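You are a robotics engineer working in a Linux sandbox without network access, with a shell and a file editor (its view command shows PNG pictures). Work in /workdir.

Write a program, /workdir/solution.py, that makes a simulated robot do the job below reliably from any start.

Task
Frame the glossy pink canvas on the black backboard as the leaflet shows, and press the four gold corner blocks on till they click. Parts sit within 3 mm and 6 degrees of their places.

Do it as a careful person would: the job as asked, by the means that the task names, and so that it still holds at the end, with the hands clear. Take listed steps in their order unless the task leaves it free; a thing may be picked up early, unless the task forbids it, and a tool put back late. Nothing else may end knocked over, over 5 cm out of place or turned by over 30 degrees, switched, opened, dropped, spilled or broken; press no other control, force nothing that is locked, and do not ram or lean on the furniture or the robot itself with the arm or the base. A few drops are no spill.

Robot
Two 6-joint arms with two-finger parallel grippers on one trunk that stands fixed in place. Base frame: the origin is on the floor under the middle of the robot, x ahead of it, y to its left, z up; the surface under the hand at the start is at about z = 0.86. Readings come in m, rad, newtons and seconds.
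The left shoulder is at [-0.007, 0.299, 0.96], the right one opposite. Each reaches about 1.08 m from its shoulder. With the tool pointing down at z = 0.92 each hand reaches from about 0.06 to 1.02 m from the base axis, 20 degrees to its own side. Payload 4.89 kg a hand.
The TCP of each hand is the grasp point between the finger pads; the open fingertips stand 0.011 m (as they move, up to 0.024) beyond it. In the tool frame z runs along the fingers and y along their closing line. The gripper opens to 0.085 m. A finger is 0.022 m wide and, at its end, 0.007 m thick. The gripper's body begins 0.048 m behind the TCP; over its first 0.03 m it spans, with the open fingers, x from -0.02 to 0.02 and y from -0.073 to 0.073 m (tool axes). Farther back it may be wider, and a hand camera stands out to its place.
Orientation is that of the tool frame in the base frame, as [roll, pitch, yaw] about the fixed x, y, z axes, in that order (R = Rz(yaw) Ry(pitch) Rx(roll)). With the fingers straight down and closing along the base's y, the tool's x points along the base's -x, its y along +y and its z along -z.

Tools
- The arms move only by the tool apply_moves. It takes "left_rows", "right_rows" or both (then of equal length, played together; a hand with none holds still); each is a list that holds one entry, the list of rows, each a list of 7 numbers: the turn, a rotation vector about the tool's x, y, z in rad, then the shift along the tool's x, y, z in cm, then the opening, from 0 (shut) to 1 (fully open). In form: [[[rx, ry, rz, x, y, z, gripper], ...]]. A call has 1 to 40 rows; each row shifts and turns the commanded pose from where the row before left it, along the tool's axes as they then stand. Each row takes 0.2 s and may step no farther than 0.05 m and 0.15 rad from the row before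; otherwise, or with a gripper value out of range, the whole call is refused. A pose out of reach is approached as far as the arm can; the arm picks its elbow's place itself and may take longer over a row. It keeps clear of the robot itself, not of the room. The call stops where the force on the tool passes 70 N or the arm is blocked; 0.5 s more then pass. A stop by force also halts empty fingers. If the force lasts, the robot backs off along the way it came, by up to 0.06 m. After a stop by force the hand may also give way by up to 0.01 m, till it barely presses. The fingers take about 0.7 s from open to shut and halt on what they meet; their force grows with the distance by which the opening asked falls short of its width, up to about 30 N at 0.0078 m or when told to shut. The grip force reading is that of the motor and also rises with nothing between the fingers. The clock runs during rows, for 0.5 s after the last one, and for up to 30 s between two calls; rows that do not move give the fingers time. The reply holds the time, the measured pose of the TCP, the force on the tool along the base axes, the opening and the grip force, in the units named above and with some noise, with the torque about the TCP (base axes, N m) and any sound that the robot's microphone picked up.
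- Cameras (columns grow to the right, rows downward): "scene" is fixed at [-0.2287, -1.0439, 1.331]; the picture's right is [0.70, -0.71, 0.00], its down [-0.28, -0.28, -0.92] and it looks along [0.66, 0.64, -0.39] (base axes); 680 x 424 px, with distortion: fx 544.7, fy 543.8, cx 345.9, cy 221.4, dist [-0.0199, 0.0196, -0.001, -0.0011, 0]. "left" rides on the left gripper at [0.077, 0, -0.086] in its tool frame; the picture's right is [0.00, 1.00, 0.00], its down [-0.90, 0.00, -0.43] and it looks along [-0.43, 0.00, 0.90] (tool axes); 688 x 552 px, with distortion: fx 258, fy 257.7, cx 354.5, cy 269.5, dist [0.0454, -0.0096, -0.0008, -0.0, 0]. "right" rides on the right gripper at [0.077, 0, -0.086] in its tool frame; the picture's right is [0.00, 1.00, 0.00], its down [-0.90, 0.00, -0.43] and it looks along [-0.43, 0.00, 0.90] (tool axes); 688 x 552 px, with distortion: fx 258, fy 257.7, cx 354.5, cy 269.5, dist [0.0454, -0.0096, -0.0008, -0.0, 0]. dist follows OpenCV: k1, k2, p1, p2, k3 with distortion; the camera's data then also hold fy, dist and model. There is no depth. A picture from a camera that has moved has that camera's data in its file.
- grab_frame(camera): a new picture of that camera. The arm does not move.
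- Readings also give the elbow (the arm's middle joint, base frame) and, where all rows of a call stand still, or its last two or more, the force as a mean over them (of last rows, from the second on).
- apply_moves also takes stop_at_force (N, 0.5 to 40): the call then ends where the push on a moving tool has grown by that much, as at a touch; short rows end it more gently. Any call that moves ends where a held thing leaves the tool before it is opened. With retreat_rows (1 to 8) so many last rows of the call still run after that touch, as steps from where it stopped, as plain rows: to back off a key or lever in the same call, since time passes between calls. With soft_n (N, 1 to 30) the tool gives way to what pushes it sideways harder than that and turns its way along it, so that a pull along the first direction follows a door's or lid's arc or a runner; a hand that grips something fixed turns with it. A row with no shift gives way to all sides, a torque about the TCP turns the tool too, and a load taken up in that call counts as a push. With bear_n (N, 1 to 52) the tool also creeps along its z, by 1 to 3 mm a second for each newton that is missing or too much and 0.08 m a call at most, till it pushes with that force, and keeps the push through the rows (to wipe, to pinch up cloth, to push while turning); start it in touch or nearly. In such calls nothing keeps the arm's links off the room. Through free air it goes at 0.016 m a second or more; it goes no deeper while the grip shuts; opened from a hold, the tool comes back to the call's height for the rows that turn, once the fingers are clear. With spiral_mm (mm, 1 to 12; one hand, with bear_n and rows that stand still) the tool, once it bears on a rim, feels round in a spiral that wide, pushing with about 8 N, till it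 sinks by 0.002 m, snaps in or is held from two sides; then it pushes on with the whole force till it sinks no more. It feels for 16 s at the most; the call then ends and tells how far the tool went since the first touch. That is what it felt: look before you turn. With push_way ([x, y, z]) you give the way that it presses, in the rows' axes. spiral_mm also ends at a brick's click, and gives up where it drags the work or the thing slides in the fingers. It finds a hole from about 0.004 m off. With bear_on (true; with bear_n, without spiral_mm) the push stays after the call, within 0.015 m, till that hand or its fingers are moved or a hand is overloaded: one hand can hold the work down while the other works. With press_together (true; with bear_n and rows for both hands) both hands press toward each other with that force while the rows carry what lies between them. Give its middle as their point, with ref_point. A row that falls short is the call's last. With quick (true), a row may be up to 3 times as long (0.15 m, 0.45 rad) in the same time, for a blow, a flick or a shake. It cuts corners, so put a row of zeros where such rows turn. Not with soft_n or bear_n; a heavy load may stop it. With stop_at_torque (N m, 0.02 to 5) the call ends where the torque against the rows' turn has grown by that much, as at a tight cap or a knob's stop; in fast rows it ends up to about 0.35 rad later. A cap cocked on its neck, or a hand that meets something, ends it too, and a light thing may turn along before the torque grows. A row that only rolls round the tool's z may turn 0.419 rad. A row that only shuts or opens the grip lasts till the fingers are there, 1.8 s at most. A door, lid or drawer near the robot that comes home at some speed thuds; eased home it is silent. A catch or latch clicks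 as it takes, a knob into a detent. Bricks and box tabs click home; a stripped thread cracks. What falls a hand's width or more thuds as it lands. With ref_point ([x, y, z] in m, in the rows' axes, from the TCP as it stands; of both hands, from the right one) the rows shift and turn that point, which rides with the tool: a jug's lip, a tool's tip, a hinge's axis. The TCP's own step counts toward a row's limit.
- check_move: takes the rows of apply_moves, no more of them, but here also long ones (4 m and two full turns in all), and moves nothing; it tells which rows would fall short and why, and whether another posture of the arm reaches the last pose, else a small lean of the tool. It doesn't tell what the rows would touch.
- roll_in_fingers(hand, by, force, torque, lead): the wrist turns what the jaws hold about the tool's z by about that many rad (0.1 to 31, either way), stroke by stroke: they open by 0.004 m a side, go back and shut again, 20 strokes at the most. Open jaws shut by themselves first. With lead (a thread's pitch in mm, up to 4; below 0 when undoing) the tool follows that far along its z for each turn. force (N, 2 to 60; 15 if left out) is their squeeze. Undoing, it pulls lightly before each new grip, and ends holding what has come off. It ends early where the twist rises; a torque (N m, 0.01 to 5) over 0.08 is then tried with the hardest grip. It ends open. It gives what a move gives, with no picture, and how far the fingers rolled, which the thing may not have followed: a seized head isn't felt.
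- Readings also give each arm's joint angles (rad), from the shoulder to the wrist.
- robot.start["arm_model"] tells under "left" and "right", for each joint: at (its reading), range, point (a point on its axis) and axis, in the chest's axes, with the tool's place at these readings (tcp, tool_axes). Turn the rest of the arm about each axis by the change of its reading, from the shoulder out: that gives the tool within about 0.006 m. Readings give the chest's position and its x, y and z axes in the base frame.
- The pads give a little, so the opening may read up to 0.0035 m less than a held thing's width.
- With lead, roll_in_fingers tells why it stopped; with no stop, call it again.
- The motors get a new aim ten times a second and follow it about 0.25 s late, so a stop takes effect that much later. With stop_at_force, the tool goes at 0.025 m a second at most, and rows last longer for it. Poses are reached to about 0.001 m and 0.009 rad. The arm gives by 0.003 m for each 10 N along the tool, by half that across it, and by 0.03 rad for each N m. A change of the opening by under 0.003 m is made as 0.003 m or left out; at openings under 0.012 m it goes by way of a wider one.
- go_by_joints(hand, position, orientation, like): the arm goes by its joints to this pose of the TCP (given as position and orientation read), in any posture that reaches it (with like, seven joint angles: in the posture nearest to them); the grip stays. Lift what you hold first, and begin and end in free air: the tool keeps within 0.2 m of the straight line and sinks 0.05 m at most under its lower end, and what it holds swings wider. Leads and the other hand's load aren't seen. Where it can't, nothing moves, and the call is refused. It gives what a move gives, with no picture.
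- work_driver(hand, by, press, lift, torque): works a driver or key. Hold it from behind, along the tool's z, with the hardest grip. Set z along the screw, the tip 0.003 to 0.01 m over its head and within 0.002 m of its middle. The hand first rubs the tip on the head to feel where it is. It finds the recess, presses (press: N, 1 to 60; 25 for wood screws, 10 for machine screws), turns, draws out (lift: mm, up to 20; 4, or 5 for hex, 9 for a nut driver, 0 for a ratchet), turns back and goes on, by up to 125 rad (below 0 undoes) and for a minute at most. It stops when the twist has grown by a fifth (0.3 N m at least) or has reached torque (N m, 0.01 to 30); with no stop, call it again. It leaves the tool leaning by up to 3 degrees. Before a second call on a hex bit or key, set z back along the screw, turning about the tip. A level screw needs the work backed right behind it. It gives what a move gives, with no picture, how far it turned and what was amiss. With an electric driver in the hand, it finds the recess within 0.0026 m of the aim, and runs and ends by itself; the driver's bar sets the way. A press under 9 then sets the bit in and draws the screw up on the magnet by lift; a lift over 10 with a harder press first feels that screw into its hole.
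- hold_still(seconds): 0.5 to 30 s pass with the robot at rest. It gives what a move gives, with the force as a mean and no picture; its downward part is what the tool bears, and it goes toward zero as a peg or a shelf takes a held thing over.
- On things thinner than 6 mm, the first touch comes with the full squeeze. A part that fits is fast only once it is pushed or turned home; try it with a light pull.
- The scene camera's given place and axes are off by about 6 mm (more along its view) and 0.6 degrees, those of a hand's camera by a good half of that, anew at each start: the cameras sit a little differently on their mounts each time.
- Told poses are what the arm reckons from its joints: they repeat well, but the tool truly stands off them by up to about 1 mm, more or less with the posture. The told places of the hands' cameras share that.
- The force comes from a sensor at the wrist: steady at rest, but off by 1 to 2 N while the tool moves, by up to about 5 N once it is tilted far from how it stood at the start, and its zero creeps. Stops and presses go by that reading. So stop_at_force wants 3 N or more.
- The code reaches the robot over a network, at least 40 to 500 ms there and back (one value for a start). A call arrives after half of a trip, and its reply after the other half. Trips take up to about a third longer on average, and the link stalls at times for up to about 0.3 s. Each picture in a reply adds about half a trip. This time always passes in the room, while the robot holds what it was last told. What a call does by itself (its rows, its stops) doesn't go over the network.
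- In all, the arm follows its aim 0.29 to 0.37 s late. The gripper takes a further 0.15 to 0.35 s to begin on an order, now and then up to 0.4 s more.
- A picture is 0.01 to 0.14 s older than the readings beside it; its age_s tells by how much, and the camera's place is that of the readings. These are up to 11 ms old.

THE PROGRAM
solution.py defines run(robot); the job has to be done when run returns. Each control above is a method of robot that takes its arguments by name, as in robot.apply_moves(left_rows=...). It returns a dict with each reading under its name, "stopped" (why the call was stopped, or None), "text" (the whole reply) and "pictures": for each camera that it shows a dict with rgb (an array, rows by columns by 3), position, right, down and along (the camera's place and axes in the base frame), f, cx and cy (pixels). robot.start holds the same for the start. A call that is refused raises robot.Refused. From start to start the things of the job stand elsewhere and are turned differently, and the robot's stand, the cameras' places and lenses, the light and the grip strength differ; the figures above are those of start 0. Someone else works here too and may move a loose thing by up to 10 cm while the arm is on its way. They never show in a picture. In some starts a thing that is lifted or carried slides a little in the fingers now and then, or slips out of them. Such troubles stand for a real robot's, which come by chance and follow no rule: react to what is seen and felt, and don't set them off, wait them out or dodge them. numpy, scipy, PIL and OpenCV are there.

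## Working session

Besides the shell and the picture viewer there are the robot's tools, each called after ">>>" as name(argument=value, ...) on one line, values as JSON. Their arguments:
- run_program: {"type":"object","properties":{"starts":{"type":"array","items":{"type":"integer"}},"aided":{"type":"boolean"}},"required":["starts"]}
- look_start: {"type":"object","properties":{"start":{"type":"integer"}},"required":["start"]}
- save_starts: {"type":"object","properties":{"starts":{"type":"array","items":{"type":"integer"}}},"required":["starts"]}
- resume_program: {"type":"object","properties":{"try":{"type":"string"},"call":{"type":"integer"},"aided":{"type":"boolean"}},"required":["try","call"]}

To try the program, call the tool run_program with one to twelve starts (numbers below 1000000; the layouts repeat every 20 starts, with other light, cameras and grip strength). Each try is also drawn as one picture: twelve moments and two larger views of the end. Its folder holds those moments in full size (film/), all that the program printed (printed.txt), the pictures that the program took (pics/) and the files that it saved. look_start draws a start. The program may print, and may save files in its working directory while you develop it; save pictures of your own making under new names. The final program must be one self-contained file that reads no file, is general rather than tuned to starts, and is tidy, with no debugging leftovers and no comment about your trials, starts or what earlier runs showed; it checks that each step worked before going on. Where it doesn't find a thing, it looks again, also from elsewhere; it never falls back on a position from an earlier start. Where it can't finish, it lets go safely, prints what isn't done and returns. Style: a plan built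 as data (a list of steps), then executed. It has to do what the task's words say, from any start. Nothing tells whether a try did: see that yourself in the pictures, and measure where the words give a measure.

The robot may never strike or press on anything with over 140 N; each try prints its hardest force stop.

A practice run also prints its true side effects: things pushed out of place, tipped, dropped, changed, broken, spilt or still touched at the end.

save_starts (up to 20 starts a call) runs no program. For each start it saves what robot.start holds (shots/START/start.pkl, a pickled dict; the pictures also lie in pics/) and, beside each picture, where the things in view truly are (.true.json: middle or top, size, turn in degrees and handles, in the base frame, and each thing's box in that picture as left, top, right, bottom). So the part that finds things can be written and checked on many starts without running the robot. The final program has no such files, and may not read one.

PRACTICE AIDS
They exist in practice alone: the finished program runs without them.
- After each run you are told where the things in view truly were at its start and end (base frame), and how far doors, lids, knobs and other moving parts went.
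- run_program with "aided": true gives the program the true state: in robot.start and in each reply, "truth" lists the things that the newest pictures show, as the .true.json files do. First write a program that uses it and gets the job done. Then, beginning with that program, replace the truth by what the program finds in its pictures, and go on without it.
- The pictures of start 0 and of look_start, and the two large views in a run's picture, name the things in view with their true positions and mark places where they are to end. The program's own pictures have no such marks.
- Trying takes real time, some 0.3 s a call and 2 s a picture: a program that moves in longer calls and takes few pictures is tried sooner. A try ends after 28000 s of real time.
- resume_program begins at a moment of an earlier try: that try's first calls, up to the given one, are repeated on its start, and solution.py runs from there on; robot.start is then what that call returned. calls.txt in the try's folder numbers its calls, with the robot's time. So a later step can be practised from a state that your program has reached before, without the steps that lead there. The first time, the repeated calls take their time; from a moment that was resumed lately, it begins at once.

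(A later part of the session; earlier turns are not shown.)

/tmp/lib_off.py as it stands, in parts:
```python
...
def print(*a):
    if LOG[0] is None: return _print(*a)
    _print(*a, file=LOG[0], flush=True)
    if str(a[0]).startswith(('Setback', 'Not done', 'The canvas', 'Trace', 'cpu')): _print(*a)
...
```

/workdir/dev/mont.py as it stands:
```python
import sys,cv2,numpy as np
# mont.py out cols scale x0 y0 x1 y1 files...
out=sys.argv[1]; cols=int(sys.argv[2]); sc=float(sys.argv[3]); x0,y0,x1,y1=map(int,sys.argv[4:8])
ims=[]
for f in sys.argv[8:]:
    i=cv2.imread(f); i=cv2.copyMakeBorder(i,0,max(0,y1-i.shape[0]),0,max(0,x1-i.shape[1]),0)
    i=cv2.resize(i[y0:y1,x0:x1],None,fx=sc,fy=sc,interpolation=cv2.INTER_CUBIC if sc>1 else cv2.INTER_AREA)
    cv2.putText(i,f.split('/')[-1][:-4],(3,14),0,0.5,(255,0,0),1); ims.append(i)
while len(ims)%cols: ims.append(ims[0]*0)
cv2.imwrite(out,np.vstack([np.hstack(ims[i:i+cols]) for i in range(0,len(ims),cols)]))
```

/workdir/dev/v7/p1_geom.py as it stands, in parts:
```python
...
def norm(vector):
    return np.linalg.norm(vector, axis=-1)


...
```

View /workdir/runs/027_start105/film.png

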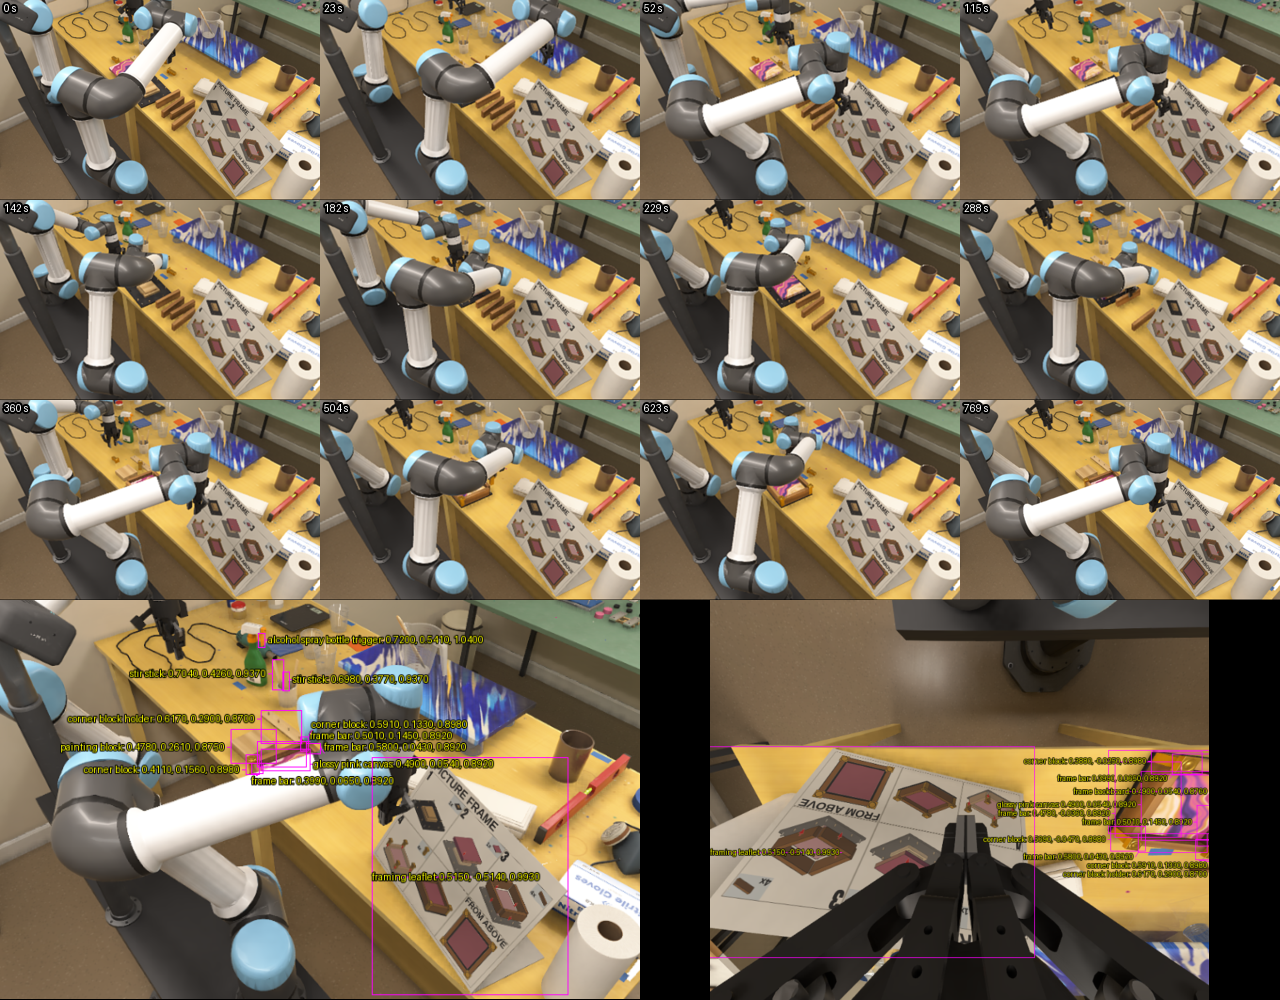

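>>> run_program(starts=[110,111,112,113,114,115,116,117,118,119])

```text
start 110: the program ran to its end; ended at 915 s after 577 calls; force stops 0; side effects: none; picture: runs/028_start110/film.png
truly, at the start (base frame, m): frame backboard middle [0.393, 0.059, 0.876], turned 91.0 degrees; glossy pink canvas middle [0.388, 0.265, 0.899], turned -90.0 degrees; frame bar middle [0.378, -0.094, 0.883], turned -3.0 degrees; frame bar middle [0.421, -0.145, 0.883], turned -2.0 degrees; frame bar middle [0.429, -0.199, 0.883], turned -176.0 degrees; frame bar middle [0.434, -0.253, 0.883], turned 169.0 degrees; corner block middle [0.392, 0.425, 0.873], turned 32.0 degrees; corner block middle [0.557, 0.21, 0.877], turned -52.0 degrees; corner block middle [0.602, 0.104, 0.873], turned 146.0 degrees; corner block middle [0.512, 0.455, 0.873], turned -152.0 degrees; stir stick middle [0.598, 0.377, 0.937], turned -35.0 degrees; stir stick middle [0.604, 0.426, 0.937], turned -157.0 degrees; alcohol spray bottle trigger middle [0.62, 0.541, 1.04], turned to -0.0 degrees (shut 0.0, open 20.0); stir stick middle [0.643, 0.397, 0.937], turned 82.0 degrees; stick pot middle [0.615, 0.4, 0.895], turned 90.0 degrees; corner block holder middle [0.517, 0.29, 0.87], turned -90.0 degrees
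truly, at the end (base frame, m): frame backboard middle [0.393, 0.059, 0.876], turned 90.0 degrees; glossy pink canvas middle [0.393, 0.059, 0.892], turned -90.0 degrees; frame bar middle [0.302, 0.059, 0.892], turned -89.0 degrees; frame bar middle [0.484, 0.06, 0.892], turned -90.0 degrees; frame bar middle [0.393, 0.15, 0.892], turned -180.0 degrees; frame bar middle [0.394, -0.031, 0.892], turned 1.0 degrees; corner block middle [0.303, -0.032, 0.898], turned 91.0 degrees; corner block middle [0.483, 0.151, 0.898], turned 0.0 degrees; corner block middle [0.301, 0.15, 0.898], turned 91.0 degrees; corner block middle [0.485, -0.031, 0.898], turned -179.0 degrees; framing leaflet middle [0.429, -0.533, 0.993], turned -102.0 degrees; stir stick middle [0.598, 0.377, 0.937], turned -35.0 degrees; painting block middle [0.388, 0.265, 0.875], turned -90.0 degrees; stir stick middle [0.604, 0.426, 0.937], turned -157.0 degrees; stir stick middle [0.643, 0.397, 0.937], turned 82.0 degrees; alcohol spray bottle middle [0.61, 0.57, 0.972], turned 110.0 degrees
truly, parts that move: alcohol spray bottle trigger turns from 0 (shut) to 20 (open) degrees: -0 at the start, -0 to -0 on the way, -0 at the end; brush case lid turns from 0 (shut) to 105 (open) degrees: -0 at the start, -0 to -0 on the way, -0 at the end; heat gun switch slides from 0 (shut) to 12 (open) mm: 0 at the start, 0 to 0 on the way, 0 at the end
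Setback while trying to set the right bar: stopped in row 1 (right hand): the held thing left the tool; the commanded pose is now the measured one.
Setback while trying to set the right bar: stopped in row 1 (right hand): the held thing left the tool; the commanded pose is now the measured one.
Setback while trying to set the right bar: stopped in row 2 (right hand): the held thing left the tool; the commanded pose is now the measured one.
The canvas is framed and the four corner blocks have clicked.

start 111: the program ran to its end; ended at 717 s after 408 calls; force stops 0; side effects: none; picture: runs/028_start111/film.png
truly, at the start (base frame, m): frame backboard middle [0.554, -0.065, 0.876], turned -91.0 degrees; glossy pink canvas middle [0.545, 0.146, 0.899], turned -80.0 degrees; frame bar middle [0.59, -0.203, 0.883], turned -4.0 degrees; frame bar middle [0.518, -0.245, 0.883], turned 179.0 degrees; frame bar middle [0.53, -0.296, 0.883], turned -3.0 degrees; frame bar middle [0.586, -0.368, 0.883], turned -2.0 degrees; corner block middle [0.596, 0.401, 0.873], turned 153.0 degrees; corner block middle [0.759, 0.02, 0.873], turned 60.0 degrees; corner block middle [0.466, 0.33, 0.873], turned -179.0 degrees; corner block middle [0.715, 0.096, 0.873], turned 144.0 degrees; painting block middle [0.545, 0.146, 0.875], turned -80.0 degrees; corner block holder middle [0.666, 0.19, 0.87], turned -91.0 degrees; stir stick middle [0.748, 0.277, 0.937], turned -35.0 degrees; stir stick middle [0.754, 0.326, 0.937], turned -157.0 degrees; stir stick middle [0.793, 0.297, 0.937], turned 82.0 degrees; alcohol spray bottle trigger middle [0.77, 0.441, 1.04], turned to -0.0 degrees (shut 0.0, open 20.0)
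truly, at the end (base frame, m): frame backboard middle [0.554, -0.064, 0.876], turned -91.0 degrees; glossy pink canvas middle [0.555, -0.064, 0.892], turned -91.0 degrees; frame bar middle [0.464, -0.062, 0.892], turned -91.0 degrees; frame bar middle [0.645, -0.067, 0.892], turned -91.0 degrees; frame bar middle [0.557, 0.026, 0.892], turned -1.0 degrees; frame bar middle [0.552, -0.155, 0.892], turned -2.0 degrees; corner block middle [0.643, -0.158, 0.898], turned 178.0 degrees; corner block middle [0.466, 0.029, 0.898], turned 89.0 degrees; corner block middle [0.461, -0.153, 0.898], turned 89.0 degrees; corner block middle [0.647, 0.024, 0.898], turned -1.0 degrees; framing leaflet middle [0.567, -0.628, 0.993], turned -105.0 degrees; alcohol spray bottle trigger middle [0.77, 0.441, 1.04], turned to -0.0 degrees (shut 0.0, open 20.0); painting block middle [0.545, 0.146, 0.875], turned -80.0 degrees
truly, parts that move: alcohol spray bottle trigger turns from 0 (shut) to 20 (open) degrees: -0 at the start, -0 to -0 on the way, -0 at the end; brush case lid turns from 0 (shut) to 105 (open) degrees: -0 at the start, -0 to -0 on the way, -0 at the end; heat gun switch slides from 0 (shut) to 12 (open) mm: 0 at the start, 0 to 0 on the way, 0 at the end
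The canvas is framed and the four corner blocks have clicked.

start 112: the program ran to its end; ended at 647 s after 392 calls; force stops 0; side effects: none; picture: runs/028_start112/film.png
truly, at the start (base frame, m): frame backboard middle [0.477, -0.099, 0.876], turned -83.0 degrees; glossy pink canvas middle [0.391, 0.123, 0.899], turned -86.0 degrees; frame bar middle [0.442, -0.249, 0.883], turned -3.0 degrees; frame bar middle [0.438, -0.303, 0.883], turned -6.0 degrees; frame bar middle [0.422, -0.363, 0.883], turned 9.0 degrees; frame bar middle [0.481, -0.423, 0.883], turned -4.0 degrees; corner block middle [0.394, 0.254, 0.873], turned 178.0 degrees; corner block middle [0.51, 0.369, 0.873], turned 114.0 degrees; corner block middle [0.557, 0.156, 0.88], turned 172.0 degrees; corner block middle [0.643, -0.162, 0.873], turned -113.0 degrees; brush case lid middle [0.736, -0.447, 0.898], turned to -0.0 degrees (shut 0.0, open 105.0); brush case middle [0.741, -0.446, 0.874], turned 109.0 degrees; stir stick middle [0.648, 0.227, 0.937], turned -35.0 degrees; corner block holder middle [0.567, 0.14, 0.87], turned -90.0 degrees; framing leaflet middle [0.478, -0.683, 0.993], turned -104.0 degrees; dust pick middle [0.655, 0.08, 0.865], turned 94.0 degrees
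truly, at the end (base frame, m): frame backboard middle [0.477, -0.099, 0.876], turned -83.0 degrees; glossy pink canvas middle [0.476, -0.099, 0.892], turned -83.0 degrees; frame bar middle [0.387, -0.111, 0.892], turned -83.0 degrees; frame bar middle [0.567, -0.088, 0.892], turned -83.0 degrees; frame bar middle [0.465, -0.009, 0.892], turned 7.0 degrees; frame bar middle [0.489, -0.189, 0.892], turned 7.0 degrees; corner block middle [0.398, -0.201, 0.898], turned 100.0 degrees; corner block middle [0.579, -0.178, 0.898], turned -173.0 degrees; corner block middle [0.556, 0.003, 0.898], turned 6.0 degrees; corner block middle [0.376, -0.02, 0.898], turned -83.0 degrees; alcohol spray bottle trigger middle [0.67, 0.391, 1.04], turned to -0.0 degrees (shut 0.0, open 20.0); framing leaflet middle [0.478, -0.683, 0.993], turned -104.0 degrees; alcohol spray bottle middle [0.66, 0.42, 0.972], turned 110.0 degrees; painting block middle [0.391, 0.123, 0.875], turned -86.0 degrees
truly, parts that move: brush case lid turns from 0 (shut) to 105 (open) degrees: -0 at the start, -0 to -0 on the way, -0 at the end; alcohol spray bottle trigger turns from 0 (shut) to 20 (open) degrees: -0 at the start, -0 to -0 on the way, -0 at the end; heat gun switch slides from 0 (shut) to 12 (open) mm: 0 at the start, 0 to 0 on the way, 0 at the end
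The canvas is framed and the four corner blocks have clicked.

start 113: the program ran to its end; ended at 774 s after 394 calls; force stops 0; side effects: none; picture: runs/028_start113/film.png
truly, at the start (base frame, m): frame backboard middle [0.521, -0.111, 0.876], turned 179.0 degrees; glossy pink canvas middle [0.349, 0.121, 0.899], turned -82.0 degrees; frame bar middle [0.405, -0.245, 0.883], turned 0.0 degrees; frame bar middle [0.54, -0.331, 0.883], turned -85.0 degrees; frame bar middle [0.415, -0.363, 0.883], turned 55.0 degrees; frame bar middle [0.302, -0.111, 0.883], turned 85.0 degrees; corner block middle [0.423, 0.238, 0.873], turned -97.0 degrees; corner block middle [0.491, 0.178, 0.881], turned -12.0 degrees; corner block middle [0.584, 0.099, 0.873], turned 92.0 degrees; corner block middle [0.349, -0.096, 0.873], turned -174.0 degrees; stir stick middle [0.598, 0.227, 0.937], turned -35.0 degrees; stir stick middle [0.643, 0.247, 0.937], turned 82.0 degrees; stir stick middle [0.604, 0.276, 0.937], turned -157.0 degrees; dust pick middle [0.602, 0.119, 0.865], turned 99.0 degrees; corner block holder middle [0.488, 0.114, 0.87], turned -91.0 degrees; stick pot middle [0.615, 0.25, 0.895], turned 90.0 degrees
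truly, at the end (base frame, m): frame backboard middle [0.523, -0.111, 0.876], turned 179.0 degrees; glossy pink canvas middle [0.523, -0.111, 0.892], turned -91.0 degrees; frame bar middle [0.524, -0.02, 0.892], turned -1.0 degrees; frame bar middle [0.521, -0.202, 0.892], turned -1.0 degrees; frame bar middle [0.432, -0.11, 0.892], turned 89.0 degrees; frame bar middle [0.614, -0.113, 0.892], turned 89.0 degrees; corner block middle [0.613, -0.203, 0.898], turned 179.0 degrees; corner block middle [0.433, -0.019, 0.898], turned 90.0 degrees; corner block middle [0.615, -0.021, 0.898], turned -1.0 degrees; corner block middle [0.431, -0.201, 0.898], turned -91.0 degrees; alcohol spray bottle trigger middle [0.62, 0.391, 1.04], turned to -0.0 degrees (shut 0.0, open 20.0); alcohol spray bottle middle [0.61, 0.42, 0.972], turned 110.0 degrees; framing leaflet middle [0.428, -0.683, 0.993], turned -104.0 degrees; stir stick middle [0.604, 0.276, 0.937], turned -157.0 degrees; stir stick middle [0.598, 0.227, 0.937], turned -35.0 degrees; stir stick middle [0.643, 0.247, 0.937], turned 82.0 degrees
truly, parts that move: alcohol spray bottle trigger turns from 0 (shut) to 20 (open) degrees: -0 at the start, -0 to -0 on the way, -0 at the end; brush case lid turns from 0 (shut) to 105 (open) degrees: -0 at the start, -0 to -0 on the way, -0 at the end; heat gun switch slides from 0 (shut) to 12 (open) mm: 0 at the start, 0 to 0 on the way, 0 at the end
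The canvas is framed and the four corner blocks have clicked.

start 114: the program ran to its end; ended at 734 s after 465 calls; force stops 0; side effects: none; picture: runs/028_start114/film.png
truly, at the start (base frame, m): frame backboard middle [0.361, 0.012, 0.876], turned -91.0 degrees; glossy pink canvas middle [0.338, 0.215, 0.899], turned -90.0 degrees; frame bar middle [0.368, -0.148, 0.883], turned 1.0 degrees; frame bar middle [0.384, -0.195, 0.883], turned 6.0 degrees; frame bar middle [0.34, -0.25, 0.883], turned -5.0 degrees; frame bar middle [0.378, -0.296, 0.883], turned -5.0 degrees; corner block middle [0.367, 0.315, 0.873], turned -110.0 degrees; corner block middle [0.508, 0.193, 0.877], turned 23.0 degrees; corner block middle [0.34, 0.456, 0.873], turned 154.0 degrees; corner block middle [0.509, 0.012, 0.873], turned -117.0 degrees; alcohol spray bottle trigger middle [0.57, 0.491, 1.04], turned to -0.0 degrees (shut 0.0, open 20.0); stir stick middle [0.548, 0.327, 0.937], turned -35.0 degrees; stir stick middle [0.554, 0.376, 0.937], turned -157.0 degrees; stir stick middle [0.593, 0.347, 0.937], turned 82.0 degrees; stick pot middle [0.565, 0.35, 0.895], turned 90.0 degrees; alcohol spray bottle middle [0.56, 0.52, 0.972], turned 110.0 degrees
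truly, at the end (base frame, m): frame backboard middle [0.361, 0.013, 0.876], turned -91.0 degrees; glossy pink canvas middle [0.361, 0.014, 0.892], turned -91.0 degrees; frame bar middle [0.452, 0.011, 0.892], turned 90.0 degrees; frame bar middle [0.362, 0.104, 0.892], turned -1.0 degrees; frame bar middle [0.27, 0.014, 0.892], turned 90.0 degrees; frame bar middle [0.36, -0.078, 0.892], turned -1.0 degrees; corner block middle [0.269, -0.077, 0.898], turned 90.0 degrees; corner block middle [0.451, -0.079, 0.898], turned 180.0 degrees; corner block middle [0.453, 0.103, 0.898], turned -90.0 degrees; corner block middle [0.271, 0.105, 0.898], turned -91.0 degrees; alcohol spray bottle trigger middle [0.57, 0.491, 1.04], turned to -0.0 degrees (shut 0.0, open 20.0); framing leaflet middle [0.381, -0.565, 0.993], turned -103.0 degrees; alcohol spray bottle middle [0.56, 0.52, 0.972], turned 110.0 degrees; painting block middle [0.338, 0.215, 0.875], turned -90.0 degrees; corner block holder middle [0.467, 0.24, 0.87], turned -90.0 degrees; brush case lid middle [0.636, -0.347, 0.898], turned to -0.0 degrees (shut 0.0, open 105.0)
truly, parts that move: alcohol spray bottle trigger turns from 0 (shut) to 20 (open) degrees: -0 at the start, -0 to -0 on the way, -0 at the end; brush case lid turns from 0 (shut) to 105 (open) degrees: -0 at the start, -0 to -0 on the way, -0 at the end; heat gun switch slides from 0 (shut) to 12 (open) mm: 0 at the start, 0 to 0 on the way, 0 at the end
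Setback while trying to set the far left block: stopped in row 5 (left hand): the held thing left the tool; the commanded pose is now the measured one.
The canvas is framed and the four corner blocks have clicked.

start 115: the program ran to its end; ended at 660 s after 385 calls; force stops 0; side effects: none; picture: runs/028_start115/film.png
truly, at the start (base frame, m): frame backboard middle [0.409, -0.053, 0.876], turned -90.0 degrees; glossy pink canvas middle [0.344, 0.155, 0.899], turned -82.0 degrees; frame bar middle [0.372, -0.205, 0.883], turned -2.0 degrees; frame bar middle [0.415, -0.249, 0.883], turned -3.0 degrees; frame bar middle [0.405, -0.295, 0.883], turned 0.0 degrees; frame bar middle [0.454, -0.357, 0.883], turned -15.0 degrees; corner block middle [0.49, 0.291, 0.877], turned 178.0 degrees; corner block middle [0.393, 0.35, 0.873], turned 84.0 degrees; corner block middle [0.606, -0.069, 0.873], turned 72.0 degrees; corner block middle [0.647, 0.077, 0.873], turned -155.0 degrees; stir stick middle [0.598, 0.277, 0.937], turned -35.0 degrees; stir stick middle [0.643, 0.297, 0.937], turned 82.0 degrees; stir stick middle [0.604, 0.326, 0.937], turned -157.0 degrees; corner block holder middle [0.527, 0.201, 0.87], turned -95.0 degrees; dust pick middle [0.605, 0.13, 0.865], turned 94.0 degrees; stick pot middle [0.615, 0.3, 0.895], turned 90.0 degrees
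truly, at the end (base frame, m): frame backboard middle [0.41, -0.054, 0.876], turned -90.0 degrees; glossy pink canvas middle [0.41, -0.054, 0.892], turned -90.0 degrees; frame bar middle [0.319, -0.054, 0.892], turned 90.0 degrees; frame bar middle [0.501, -0.054, 0.892], turned 90.0 degrees; frame bar middle [0.41, 0.037, 0.892], turned 0.0 degrees; frame bar middle [0.41, -0.145, 0.892], turned 0.0 degrees; corner block middle [0.501, -0.145, 0.898], turned -180.0 degrees; corner block middle [0.319, -0.145, 0.898], turned 90.0 degrees; corner block middle [0.319, 0.037, 0.898], turned -90.0 degrees; corner block middle [0.501, 0.037, 0.898], turned 1.0 degrees; alcohol spray bottle trigger middle [0.62, 0.441, 1.04], turned to -0.0 degrees (shut 0.0, open 20.0); framing leaflet middle [0.428, -0.632, 0.993], turned -104.0 degrees; alcohol spray bottle middle [0.61, 0.47, 0.972], turned 110.0 degrees; stick pot middle [0.615, 0.3, 0.895], turned 90.0 degrees; painting block middle [0.344, 0.155, 0.875], turned -82.0 degrees; corner block holder middle [0.527, 0.201, 0.87], turned -95.0 degrees
truly, parts that move: alcohol spray bottle trigger turns from 0 (shut) to 20 (open) degrees: -0 at the start, -0 to -0 on the way, -0 at the end; brush case lid turns from 0 (shut) to 105 (open) degrees: -0 at the start, -0 to -0 on the way, -0 at the end; heat gun switch slides from 0 (shut) to 12 (open) mm: 0 at the start, 0 to 0 on the way, 0 at the end
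The canvas is framed and the four corner blocks have clicked.

start 116: the program ran to its end; ended at 835 s after 502 calls; force stops 0; side effects: none; picture: runs/028_start116/film.png
truly, at the start (base frame, m): frame backboard middle [0.499, -0.016, 0.876], turned -89.0 degrees; glossy pink canvas middle [0.483, 0.213, 0.899], turned -96.0 degrees; frame bar middle [0.474, -0.152, 0.883], turned -6.0 degrees; frame bar middle [0.469, -0.195, 0.883], turned 1.0 degrees; frame bar middle [0.541, -0.246, 0.883], turned -5.0 degrees; frame bar middle [0.494, -0.308, 0.883], turned 10.0 degrees; corner block middle [0.642, 0.035, 0.873], turned -153.0 degrees; corner block middle [0.619, 0.233, 0.881], turned -134.0 degrees; corner block middle [0.513, 0.395, 0.873], turned 52.0 degrees; corner block middle [0.683, -0.029, 0.873], turned 118.0 degrees; painting block middle [0.483, 0.213, 0.875], turned -96.0 degrees; corner block holder middle [0.623, 0.245, 0.87], turned -90.0 degrees; stir stick middle [0.698, 0.327, 0.937], turned -35.0 degrees; dust pick middle [0.705, 0.18, 0.865], turned 94.0 degrees; stir stick middle [0.704, 0.376, 0.937], turned -157.0 degrees; stir stick middle [0.743, 0.347, 0.937], turned 82.0 degrees
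truly, at the end (base frame, m): frame backboard middle [0.499, -0.016, 0.876], turned -89.0 degrees; glossy pink canvas middle [0.499, -0.016, 0.892], turned -89.0 degrees; frame bar middle [0.59, -0.015, 0.892], turned -89.0 degrees; frame bar middle [0.408, -0.017, 0.892], turned -89.0 degrees; frame bar middle [0.499, 0.075, 0.892], turned 1.0 degrees; frame bar middle [0.5, -0.107, 0.892], turned 1.0 degrees; corner block middle [0.589, 0.076, 0.898], turned 1.0 degrees; corner block middle [0.407, 0.074, 0.898], turned 91.0 degrees; corner block middle [0.41, -0.108, 0.898], turned 91.0 degrees; corner block middle [0.592, -0.106, 0.898], turned 1.0 degrees; framing leaflet middle [0.53, -0.574, 0.993], turned -102.0 degrees; painting block middle [0.483, 0.213, 0.875], turned -95.0 degrees; stir stick middle [0.704, 0.376, 0.937], turned -157.0 degrees; stir stick middle [0.698, 0.327, 0.937], turned -35.0 degrees; alcohol spray bottle middle [0.71, 0.52, 0.972], turned 110.0 degrees; corner block holder middle [0.623, 0.245, 0.87], turned -90.0 degrees
truly, parts that move: brush case lid turns from 0 (shut) to 105 (open) degrees: -0 at the start, -0 to -0 on the way, -0 at the end; alcohol spray bottle trigger turns from 0 (shut) to 20 (open) degrees: -0 at the start, -0 to -0 on the way, -0 at the end; heat gun switch slides from 0 (shut) to 12 (open) mm: 0 at the start, 0 to 0 on the way, 0 at the end
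Setback while trying to set the far bar: stopped in row 5 (right hand): the held thing left the tool; the commanded pose is now the measured one.
Setback while trying to set the right bar: stopped in row 5 (right hand): the held thing left the tool; the commanded pose is now the measured one.
The canvas is framed and the four corner blocks have clicked.

start 117: the program ran to its end; ended at 805 s after 480 calls; force stops 0; side effects: none; picture: runs/028_start117/film.png
truly, at the start (base frame, m): frame backboard middle [0.43, -0.011, 0.876], turned -5.0 degrees; glossy pink canvas middle [0.345, 0.217, 0.899], turned -91.0 degrees; frame bar middle [0.405, -0.145, 0.883], turned 0.0 degrees; frame bar middle [0.393, -0.195, 0.883], turned -6.0 degrees; frame bar middle [0.415, -0.245, 0.883], turned 0.0 degrees; frame bar middle [0.394, -0.296, 0.883], turned -8.0 degrees; corner block middle [0.671, 0.12, 0.873], turned -83.0 degrees; corner block middle [0.396, 0.361, 0.873], turned -163.0 degrees; corner block middle [0.412, 0.434, 0.873], turned 166.0 degrees; corner block middle [0.484, 0.318, 0.877], turned 176.0 degrees; brush case lid middle [0.686, -0.347, 0.898], turned to -0.0 degrees (shut 0.0, open 105.0); stir stick middle [0.598, 0.327, 0.937], turned -35.0 degrees; corner block holder middle [0.509, 0.222, 0.87], turned -94.0 degrees; brush case middle [0.691, -0.346, 0.874], turned 109.0 degrees; stir stick middle [0.643, 0.347, 0.937], turned 82.0 degrees; stir stick middle [0.604, 0.376, 0.937], turned -157.0 degrees
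truly, at the end (base frame, m): frame backboard middle [0.431, -0.011, 0.876], turned -5.0 degrees; glossy pink canvas middle [0.431, -0.011, 0.892], turned -95.0 degrees; frame bar middle [0.34, -0.004, 0.892], turned 85.0 degrees; frame bar middle [0.522, -0.019, 0.892], turned 85.0 degrees; frame bar middle [0.438, 0.08, 0.892], turned -5.0 degrees; frame bar middle [0.424, -0.101, 0.892], turned -5.0 degrees; corner block middle [0.348, 0.087, 0.898], turned 86.0 degrees; corner block middle [0.514, -0.109, 0.898], turned -6.0 degrees; corner block middle [0.333, -0.094, 0.898], turned 85.0 degrees; corner block middle [0.529, 0.072, 0.898], turned -5.0 degrees; framing leaflet middle [0.416, -0.573, 0.993], turned -104.0 degrees; alcohol spray bottle trigger middle [0.62, 0.491, 1.04], turned to -0.0 degrees (shut 0.0, open 20.0); stir stick middle [0.604, 0.376, 0.937], turned -157.0 degrees; alcohol spray bottle middle [0.61, 0.52, 0.972], turned 110.0 degrees; painting block middle [0.345, 0.217, 0.875], turned -92.0 degrees; stir stick middle [0.643, 0.347, 0.937], turned 82.0 degrees
truly, parts that move: brush case lid turns from 0 (shut) to 105 (open) degrees: -0 at the start, -0 to -0 on the way, -0 at the end; alcohol spray bottle trigger turns from 0 (shut) to 20 (open) degrees: -0 at the start, -0 to -0 on the way, -0 at the end; heat gun switch slides from 0 (shut) to 12 (open) mm: 0 at the start, 0 to 0 on the way, 0 at the end
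Setback while trying to set the far right block: stopped in row 12 (left hand): the held thing left the tool; the commanded pose is now the measured one.
The canvas is framed and the four corner blocks have clicked.

start 118: the program ran to its end; ended at 642 s after 415 calls; force stops 0; side effects: none; picture: runs/028_start118/film.png
truly, at the start (base frame, m): frame backboard middle [0.38, 0.007, 0.876], turned -94.0 degrees; glossy pink canvas middle [0.352, 0.222, 0.899], turned -89.0 degrees; frame bar middle [0.414, -0.148, 0.883], turned -8.0 degrees; frame bar middle [0.355, -0.195, 0.883], turned 0.0 degrees; frame bar middle [0.36, -0.249, 0.883], turned 6.0 degrees; frame bar middle [0.371, -0.301, 0.883], turned 0.0 degrees; corner block middle [0.483, 0.269, 0.881], turned -95.0 degrees; corner block middle [0.611, 0.123, 0.873], turned -133.0 degrees; corner block middle [0.345, 0.403, 0.873], turned 94.0 degrees; corner block middle [0.421, 0.419, 0.873], turned 99.0 degrees; alcohol spray bottle trigger middle [0.57, 0.491, 1.04], turned to -0.0 degrees (shut 0.0, open 20.0); stir stick middle [0.548, 0.327, 0.937], turned -35.0 degrees; stir stick middle [0.554, 0.376, 0.937], turned -157.0 degrees; stir stick middle [0.593, 0.347, 0.937], turned 82.0 degrees; stick pot middle [0.565, 0.35, 0.895], turned 90.0 degrees; corner block holder middle [0.467, 0.24, 0.87], turned -90.0 degrees
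truly, at the end (base frame, m): frame backboard middle [0.38, 0.007, 0.876], turned -94.0 degrees; glossy pink canvas middle [0.38, 0.007, 0.892], turned -94.0 degrees; frame bar middle [0.471, 0.001, 0.892], turned 87.0 degrees; frame bar middle [0.386, 0.098, 0.892], turned -3.0 degrees; frame bar middle [0.289, 0.013, 0.892], turned 86.0 degrees; frame bar middle [0.374, -0.084, 0.892], turned -4.0 degrees; corner block middle [0.295, 0.103, 0.898], turned 86.0 degrees; corner block middle [0.477, 0.092, 0.898], turned -3.0 degrees; corner block middle [0.466, -0.09, 0.898], turned 176.0 degrees; corner block middle [0.284, -0.078, 0.898], turned 86.0 degrees; framing leaflet middle [0.392, -0.549, 0.993], turned -99.0 degrees; stir stick middle [0.554, 0.376, 0.937], turned -157.0 degrees; stir stick middle [0.548, 0.327, 0.937], turned -35.0 degrees; alcohol spray bottle middle [0.56, 0.52, 0.972], turned 110.0 degrees; stir stick middle [0.593, 0.347, 0.937], turned 82.0 degrees; stick pot middle [0.565, 0.35, 0.895], turned 90.0 degrees
truly, parts that move: alcohol spray bottle trigger turns from 0 (shut) to 20 (open) degrees: -0 at the start, -0 to -0 on the way, -0 at the end; brush case lid turns from 0 (shut) to 105 (open) degrees: -0 at the start, -0 to -0 on the way, -0 at the end; heat gun switch slides from 0 (shut) to 12 (open) mm: 0 at the start, 0 to 0 on the way, 0 at the end
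The canvas is framed and the four corner blocks have clicked.

start 119: the program ran to its end; ended at 788 s after 451 calls; force stops 0; side effects: none; picture: runs/028_start119/film.png
truly, at the start (base frame, m): frame backboard middle [0.449, -0.045, 0.876], turned -91.0 degrees; glossy pink canvas middle [0.428, 0.154, 0.899], turned -88.0 degrees; frame bar middle [0.424, -0.204, 0.883], turned 5.0 degrees; frame bar middle [0.51, -0.252, 0.883], turned -2.0 degrees; frame bar middle [0.498, -0.291, 0.883], turned 3.0 degrees; frame bar middle [0.444, -0.342, 0.883], turned 8.0 degrees; corner block middle [0.398, 0.295, 0.873], turned 136.0 degrees; corner block middle [0.59, 0.025, 0.873], turned -112.0 degrees; corner block middle [0.624, -0.111, 0.873], turned 173.0 degrees; corner block middle [0.557, 0.324, 0.877], turned 121.0 degrees; stir stick middle [0.648, 0.277, 0.937], turned -35.0 degrees; stir stick middle [0.693, 0.297, 0.937], turned 82.0 degrees; stir stick middle [0.654, 0.326, 0.937], turned -157.0 degrees; corner block holder middle [0.58, 0.207, 0.87], turned -85.0 degrees; dust pick middle [0.655, 0.13, 0.865], turned 94.0 degrees; stick pot middle [0.665, 0.3, 0.895], turned 90.0 degrees
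truly, at the end (base frame, m): frame backboard middle [0.449, -0.045, 0.876], turned -91.0 degrees; glossy pink canvas middle [0.449, -0.045, 0.892], turned -91.0 degrees; frame bar middle [0.451, 0.046, 0.892], turned -1.0 degrees; frame bar middle [0.448, -0.136, 0.892], turned -1.0 degrees; frame bar middle [0.358, -0.044, 0.892], turned 89.0 degrees; frame bar middle [0.54, -0.047, 0.892], turned 89.0 degrees; corner block middle [0.357, -0.135, 0.898], turned 89.0 degrees; corner block middle [0.36, 0.047, 0.898], turned 90.0 degrees; corner block middle [0.542, 0.045, 0.898], turned 179.0 degrees; corner block middle [0.539, -0.137, 0.898], turned 179.0 degrees; framing leaflet middle [0.478, -0.633, 0.993], turned -104.0 degrees; alcohol spray bottle middle [0.66, 0.47, 0.972], turned 110.0 degrees; stir stick middle [0.654, 0.326, 0.937], turned -157.0 degrees; stir stick middle [0.648, 0.277, 0.937], turned -35.0 degrees; painting block middle [0.428, 0.154, 0.875], turned -88.0 degrees; stir stick middle [0.693, 0.297, 0.937], turned 82.0 degrees
truly, parts that move: alcohol spray bottle trigger turns from 0 (shut) to 20 (open) degrees: -0 at the start, -0 to -0 on the way, -0 at the end; brush case lid turns from 0 (shut) to 105 (open) degrees: -0 at the start, -0 to -0 on the way, -0 at the end; heat gun switch slides from 0 (shut) to 12 (open) mm: 0 at the start, 0 to 0 on the way, 0 at the end
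Setback while trying to set the near left block: the corner block does not sit in the fingers as it should.
The canvas is framed and the four corner blocks have clicked.
```

```bash
cd /workdir/dev; cat > ends.py <<'EOF'
import numpy as np
E={110:"393 59 90|393 59 -90|302 59 -89;484 60 -90;393 150 -180;394 -31 1|303 -32 91;483 151 0;301 150 91;485 -31 -179",
111:"554 -64 -91|555 -64 -91|464 -62 -91;645 -67 -91;557 26 -1;552 -155 -2|643 -158 178;466 29 89;461 -153 89;647 24 -1",
112:"477 -99 -83|476 -99 -83|387 -111 -83;567 -88 -83;465 -9 7;489 -189 7|398 -201 100;579 -178 -173;556 3 6;376 -20 -83",
113:"523 -111 179|523 -111 -91|524 -20 -1;521 -202 -1;432 -110 89;614 -113 89|613 -203 179;433 -19 90;615 -21 -1;431 -201 -91",
114:"361 13 -91|361 14 -91|452 11 90;362 104 -1;270 14 90;360 -78 -1|269 -77 90;451 -79 180;453 103 -90;271 105 -91",
115:"410 -54 -90|410 -54 -90|319 -54 90;501 -54 90;410 37 0;410 -145 0|501 -145 -180;319 -145 90;319 37 -90;501 37 1",
116:"499 -16 -89|499 -16 -89|590 -15 -89;408 -17 -89;499 75 1;500 -107 1|589 76 1;407 74 91;410 -108 91;592 -106 1",
117:"431 -11 -5|431 -11 -95|340 -4 85;522 -19 85;438 80 -5;424 -101 -5|348 87 86;514 -109 -6;333 -94 85;529 72 -5",
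118:"380 7 -94|380 7 -94|471 1 87;386 98 -3;289 13 86;374 -84 -4|295 103 86;477 92 -3;466 -90 176;284 -78 86",
119:"449 -45 -91|449 -45 -91|451 46 -1;448 -136 -1;358 -44 89;540 -47 89|357 -135 89;360 47 90;542 45 179;539 -137 179"}
P=[[(0,0)],[(91,0),(-91,0),(0,91),(0,-91)],[(91,91),(91,-91),(-91,91),(-91,-91)]]
for s,e in E.items():
    g=[np.array([list(map(float,p.split())) for p in x.split(';')]) for x in e.split('|')]; b=g[0][0]; a=np.radians(b[2]); R=np.array([[np.cos(a),-np.sin(a)],[np.sin(a),np.cos(a)]])
    d=max(np.linalg.norm(((p[:,:2]-b[:2])@R)[:,None]-np.array(q),axis=2).min(0).max() for p,q in zip(g[1:],P)); t=max(np.abs((p[:,2]-b[2]+45)%90-45).max() for p in g[1:])
    print(s,'%.1f mm %.0f deg'%(d,t),end='; ')
EOF
python3 ends.py; echo; cat > slips.py <<'EOF'
import glob,re,numpy as np
from scipy.spatial.transform import Rotation as R
num=lambda s:np.array([float(x) for x in s.split()])
rows=[]
for f in sorted(sum((glob.glob(f'/workdir/runs/{r}_*/log.txt') for r in ('018','022','025','026')),[])):
    L=open(f).read().split('\n'); cur=None
    for l in L:
        if l.startswith('>> pick'): cur=dict(run=f[14:-8],grip=None,stage='pick',ops=[],part=None); rows.append(cur)
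        elif cur is None: continue
        elif l.startswith('>> best_grip') and cur['stage']=='pick': cur['part']=re.findall(r'\[([^\]]*)\]',l)[:2]
        elif l.startswith('   grip cost') and cur['stage']=='pick': cur['grip']=re.findall(r'\[([^\]]*)\]',l)
        elif l.startswith('  L located'): cur['kind']=l.split()[3]
        elif l.startswith(('>> hand_over','>> insert')): cur['stage']=l.split()[1]
        elif l.startswith('Setback'):
            cur['end']='drop' if 'TEST' in l else 'SLIP '+cur['stage'] if ('left the tool' in l or 'slipped' in l) else 'other'; cur=None
        elif l.startswith('>> set_part'): cur=None
import collections; C=collections.defaultdict(lambda:[0,0,[]])
for r in rows:
    if not r['grip'] or r.get('end')=='drop' or 'kind' not in r: continue
    T=R.from_euler('xyz',num(r['grip'][1]),degrees=True).as_matrix(); Pm=R.from_euler('xyz',num(r['part'][1]),degrees=True).as_matrix()
    lean=np.degrees(np.arccos(np.abs(Pm.T@T[:,1]).max())); tilt=np.degrees(np.arcsin(np.sort(np.abs(Pm.T@T[:,0]))[1]))
    k=(r['kind'],'lean %d'%(round(lean/8.6)*8.6),'tilt %d'%(round(tilt/11.5)*11.5)); C[k][0]+=1
    if r.get('end','').startswith('SLIP'): C[k][1]+=1; C[k][2].append(r['run'][:3]+'/'+r['run'][9:]+r['end'][4:9])
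for k in sorted(C): print(k,C[k])
EOF
python3 slips.py
```

```text
110 1.4 mm 1 deg; 111 1.7 mm 1 deg; 112 1.0 mm 3 deg; 113 0.8 mm 1 deg; 114 1.0 mm 1 deg; 115 0.0 mm 1 deg; 116 1.6 mm 0 deg; 117 1.1 mm 1 deg; 118 1.6 mm 1 deg; 119 0.8 mm 1 deg; /workdir/dev/slips.py:21: RuntimeWarning: invalid value encountered in arccos
  lean=np.degrees(np.arccos(np.abs(Pm.T@T[:,1]).max())); tilt=np.degrees(np.arcsin(np.sort(np.abs(Pm.T@T[:,0]))[1]))
Traceback (most recent call last):
  File "/workdir/dev/slips.py", line 22, in <module>
    k=(r['kind'],'lean %d'%(round(lean/8.6)*8.6),'tilt %d'%(round(tilt/11.5)*11.5)); C[k][0]+=1
                            ~~~~~^^^^^^^^^^
ValueError: cannot convert float NaN to integer
```

```bash
cd /workdir/dev; sed -i 's/np.arccos(np.abs(Pm.T@T\[:,1\]).max())/np.arccos(min(1,np.abs(Pm.T@T[:,1]).max()))/' slips.py; python3 slips.py
```

```text
('bar', 'lean 0', 'tilt 0') [86, 5, ['018/26 pick', '018/26 pick', '018/27 inse', '018/37 pick', '025/34 inse']]
('bar', 'lean 0', 'tilt 11') [6, 0, []]
('bar', 'lean 17', 'tilt 0') [5, 1, ['018/33 inse']]
('bar', 'lean 17', 'tilt 11') [4, 0, []]
('bar', 'lean 17', 'tilt 23') [4, 0, []]
('bar', 'lean 8', 'tilt 0') [5, 0, []]
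('bar', 'lean 8', 'tilt 11') [11, 1, ['025/20 pick']]
('bar', 'lean 8', 'tilt 23') [5, 0, []]
('block', 'lean 0', 'tilt 0') [89, 1, ['025/20 hand']]
('block', 'lean 0', 'tilt 11') [5, 0, []]
('block', 'lean 0', 'tilt 23') [1, 0, []]
('block', 'lean 17', 'tilt 0') [1, 1, ['025/20 hand']]
('block', 'lean 17', 'tilt 11') [1, 0, []]
('block', 'lean 17', 'tilt 23') [1, 0, []]
('block', 'lean 8', 'tilt 0') [10, 0, []]
('block', 'lean 8', 'tilt 11') [5, 0, []]
('block', 'lean 8', 'tilt 23') [4, 1, ['026/47 pick']]
```

```bash
cd /workdir; cmp solution.py runs/028_start119/solution.py && cmp solution.py runs/027_start100/solution.py && echo same; python3 dev/mont.py /tmp/m.png 5 0.45 120 0 600 400 $(for s in 110 111 112 113 114 115 116 117 118 119; do ls runs/028_start$s/pics/*.png | sort -V | tail -2 | head -1; done); grep -c Setback runs/028_*/printed.txt | tr '\n' ' '
```

```text
same
runs/028_start110/printed.txt:3 runs/028_start111/printed.txt:0 runs/028_start112/printed.txt:0 runs/028_start113/printed.txt:0 runs/028_start114/printed.txt:1 runs/028_start115/printed.txt:0 runs/028_start116/printed.txt:2 runs/028_start117/printed.txt:1 runs/028_start118/printed.txt:0 runs/028_start119/printed.txt:1 
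```

View /tmp/m.png

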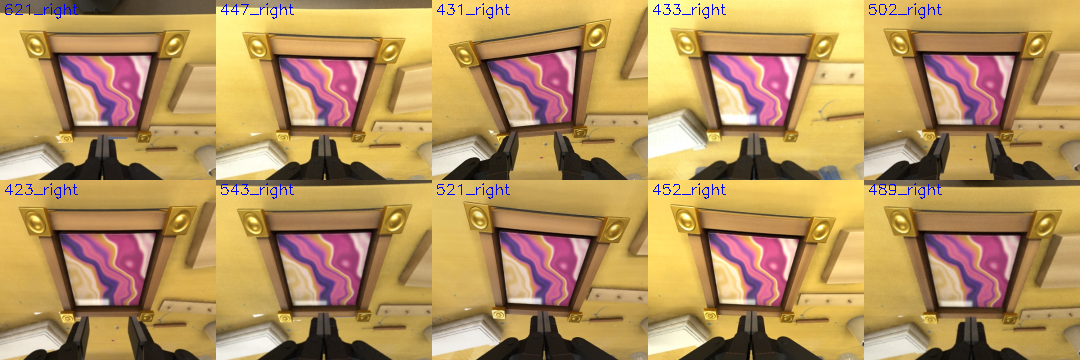

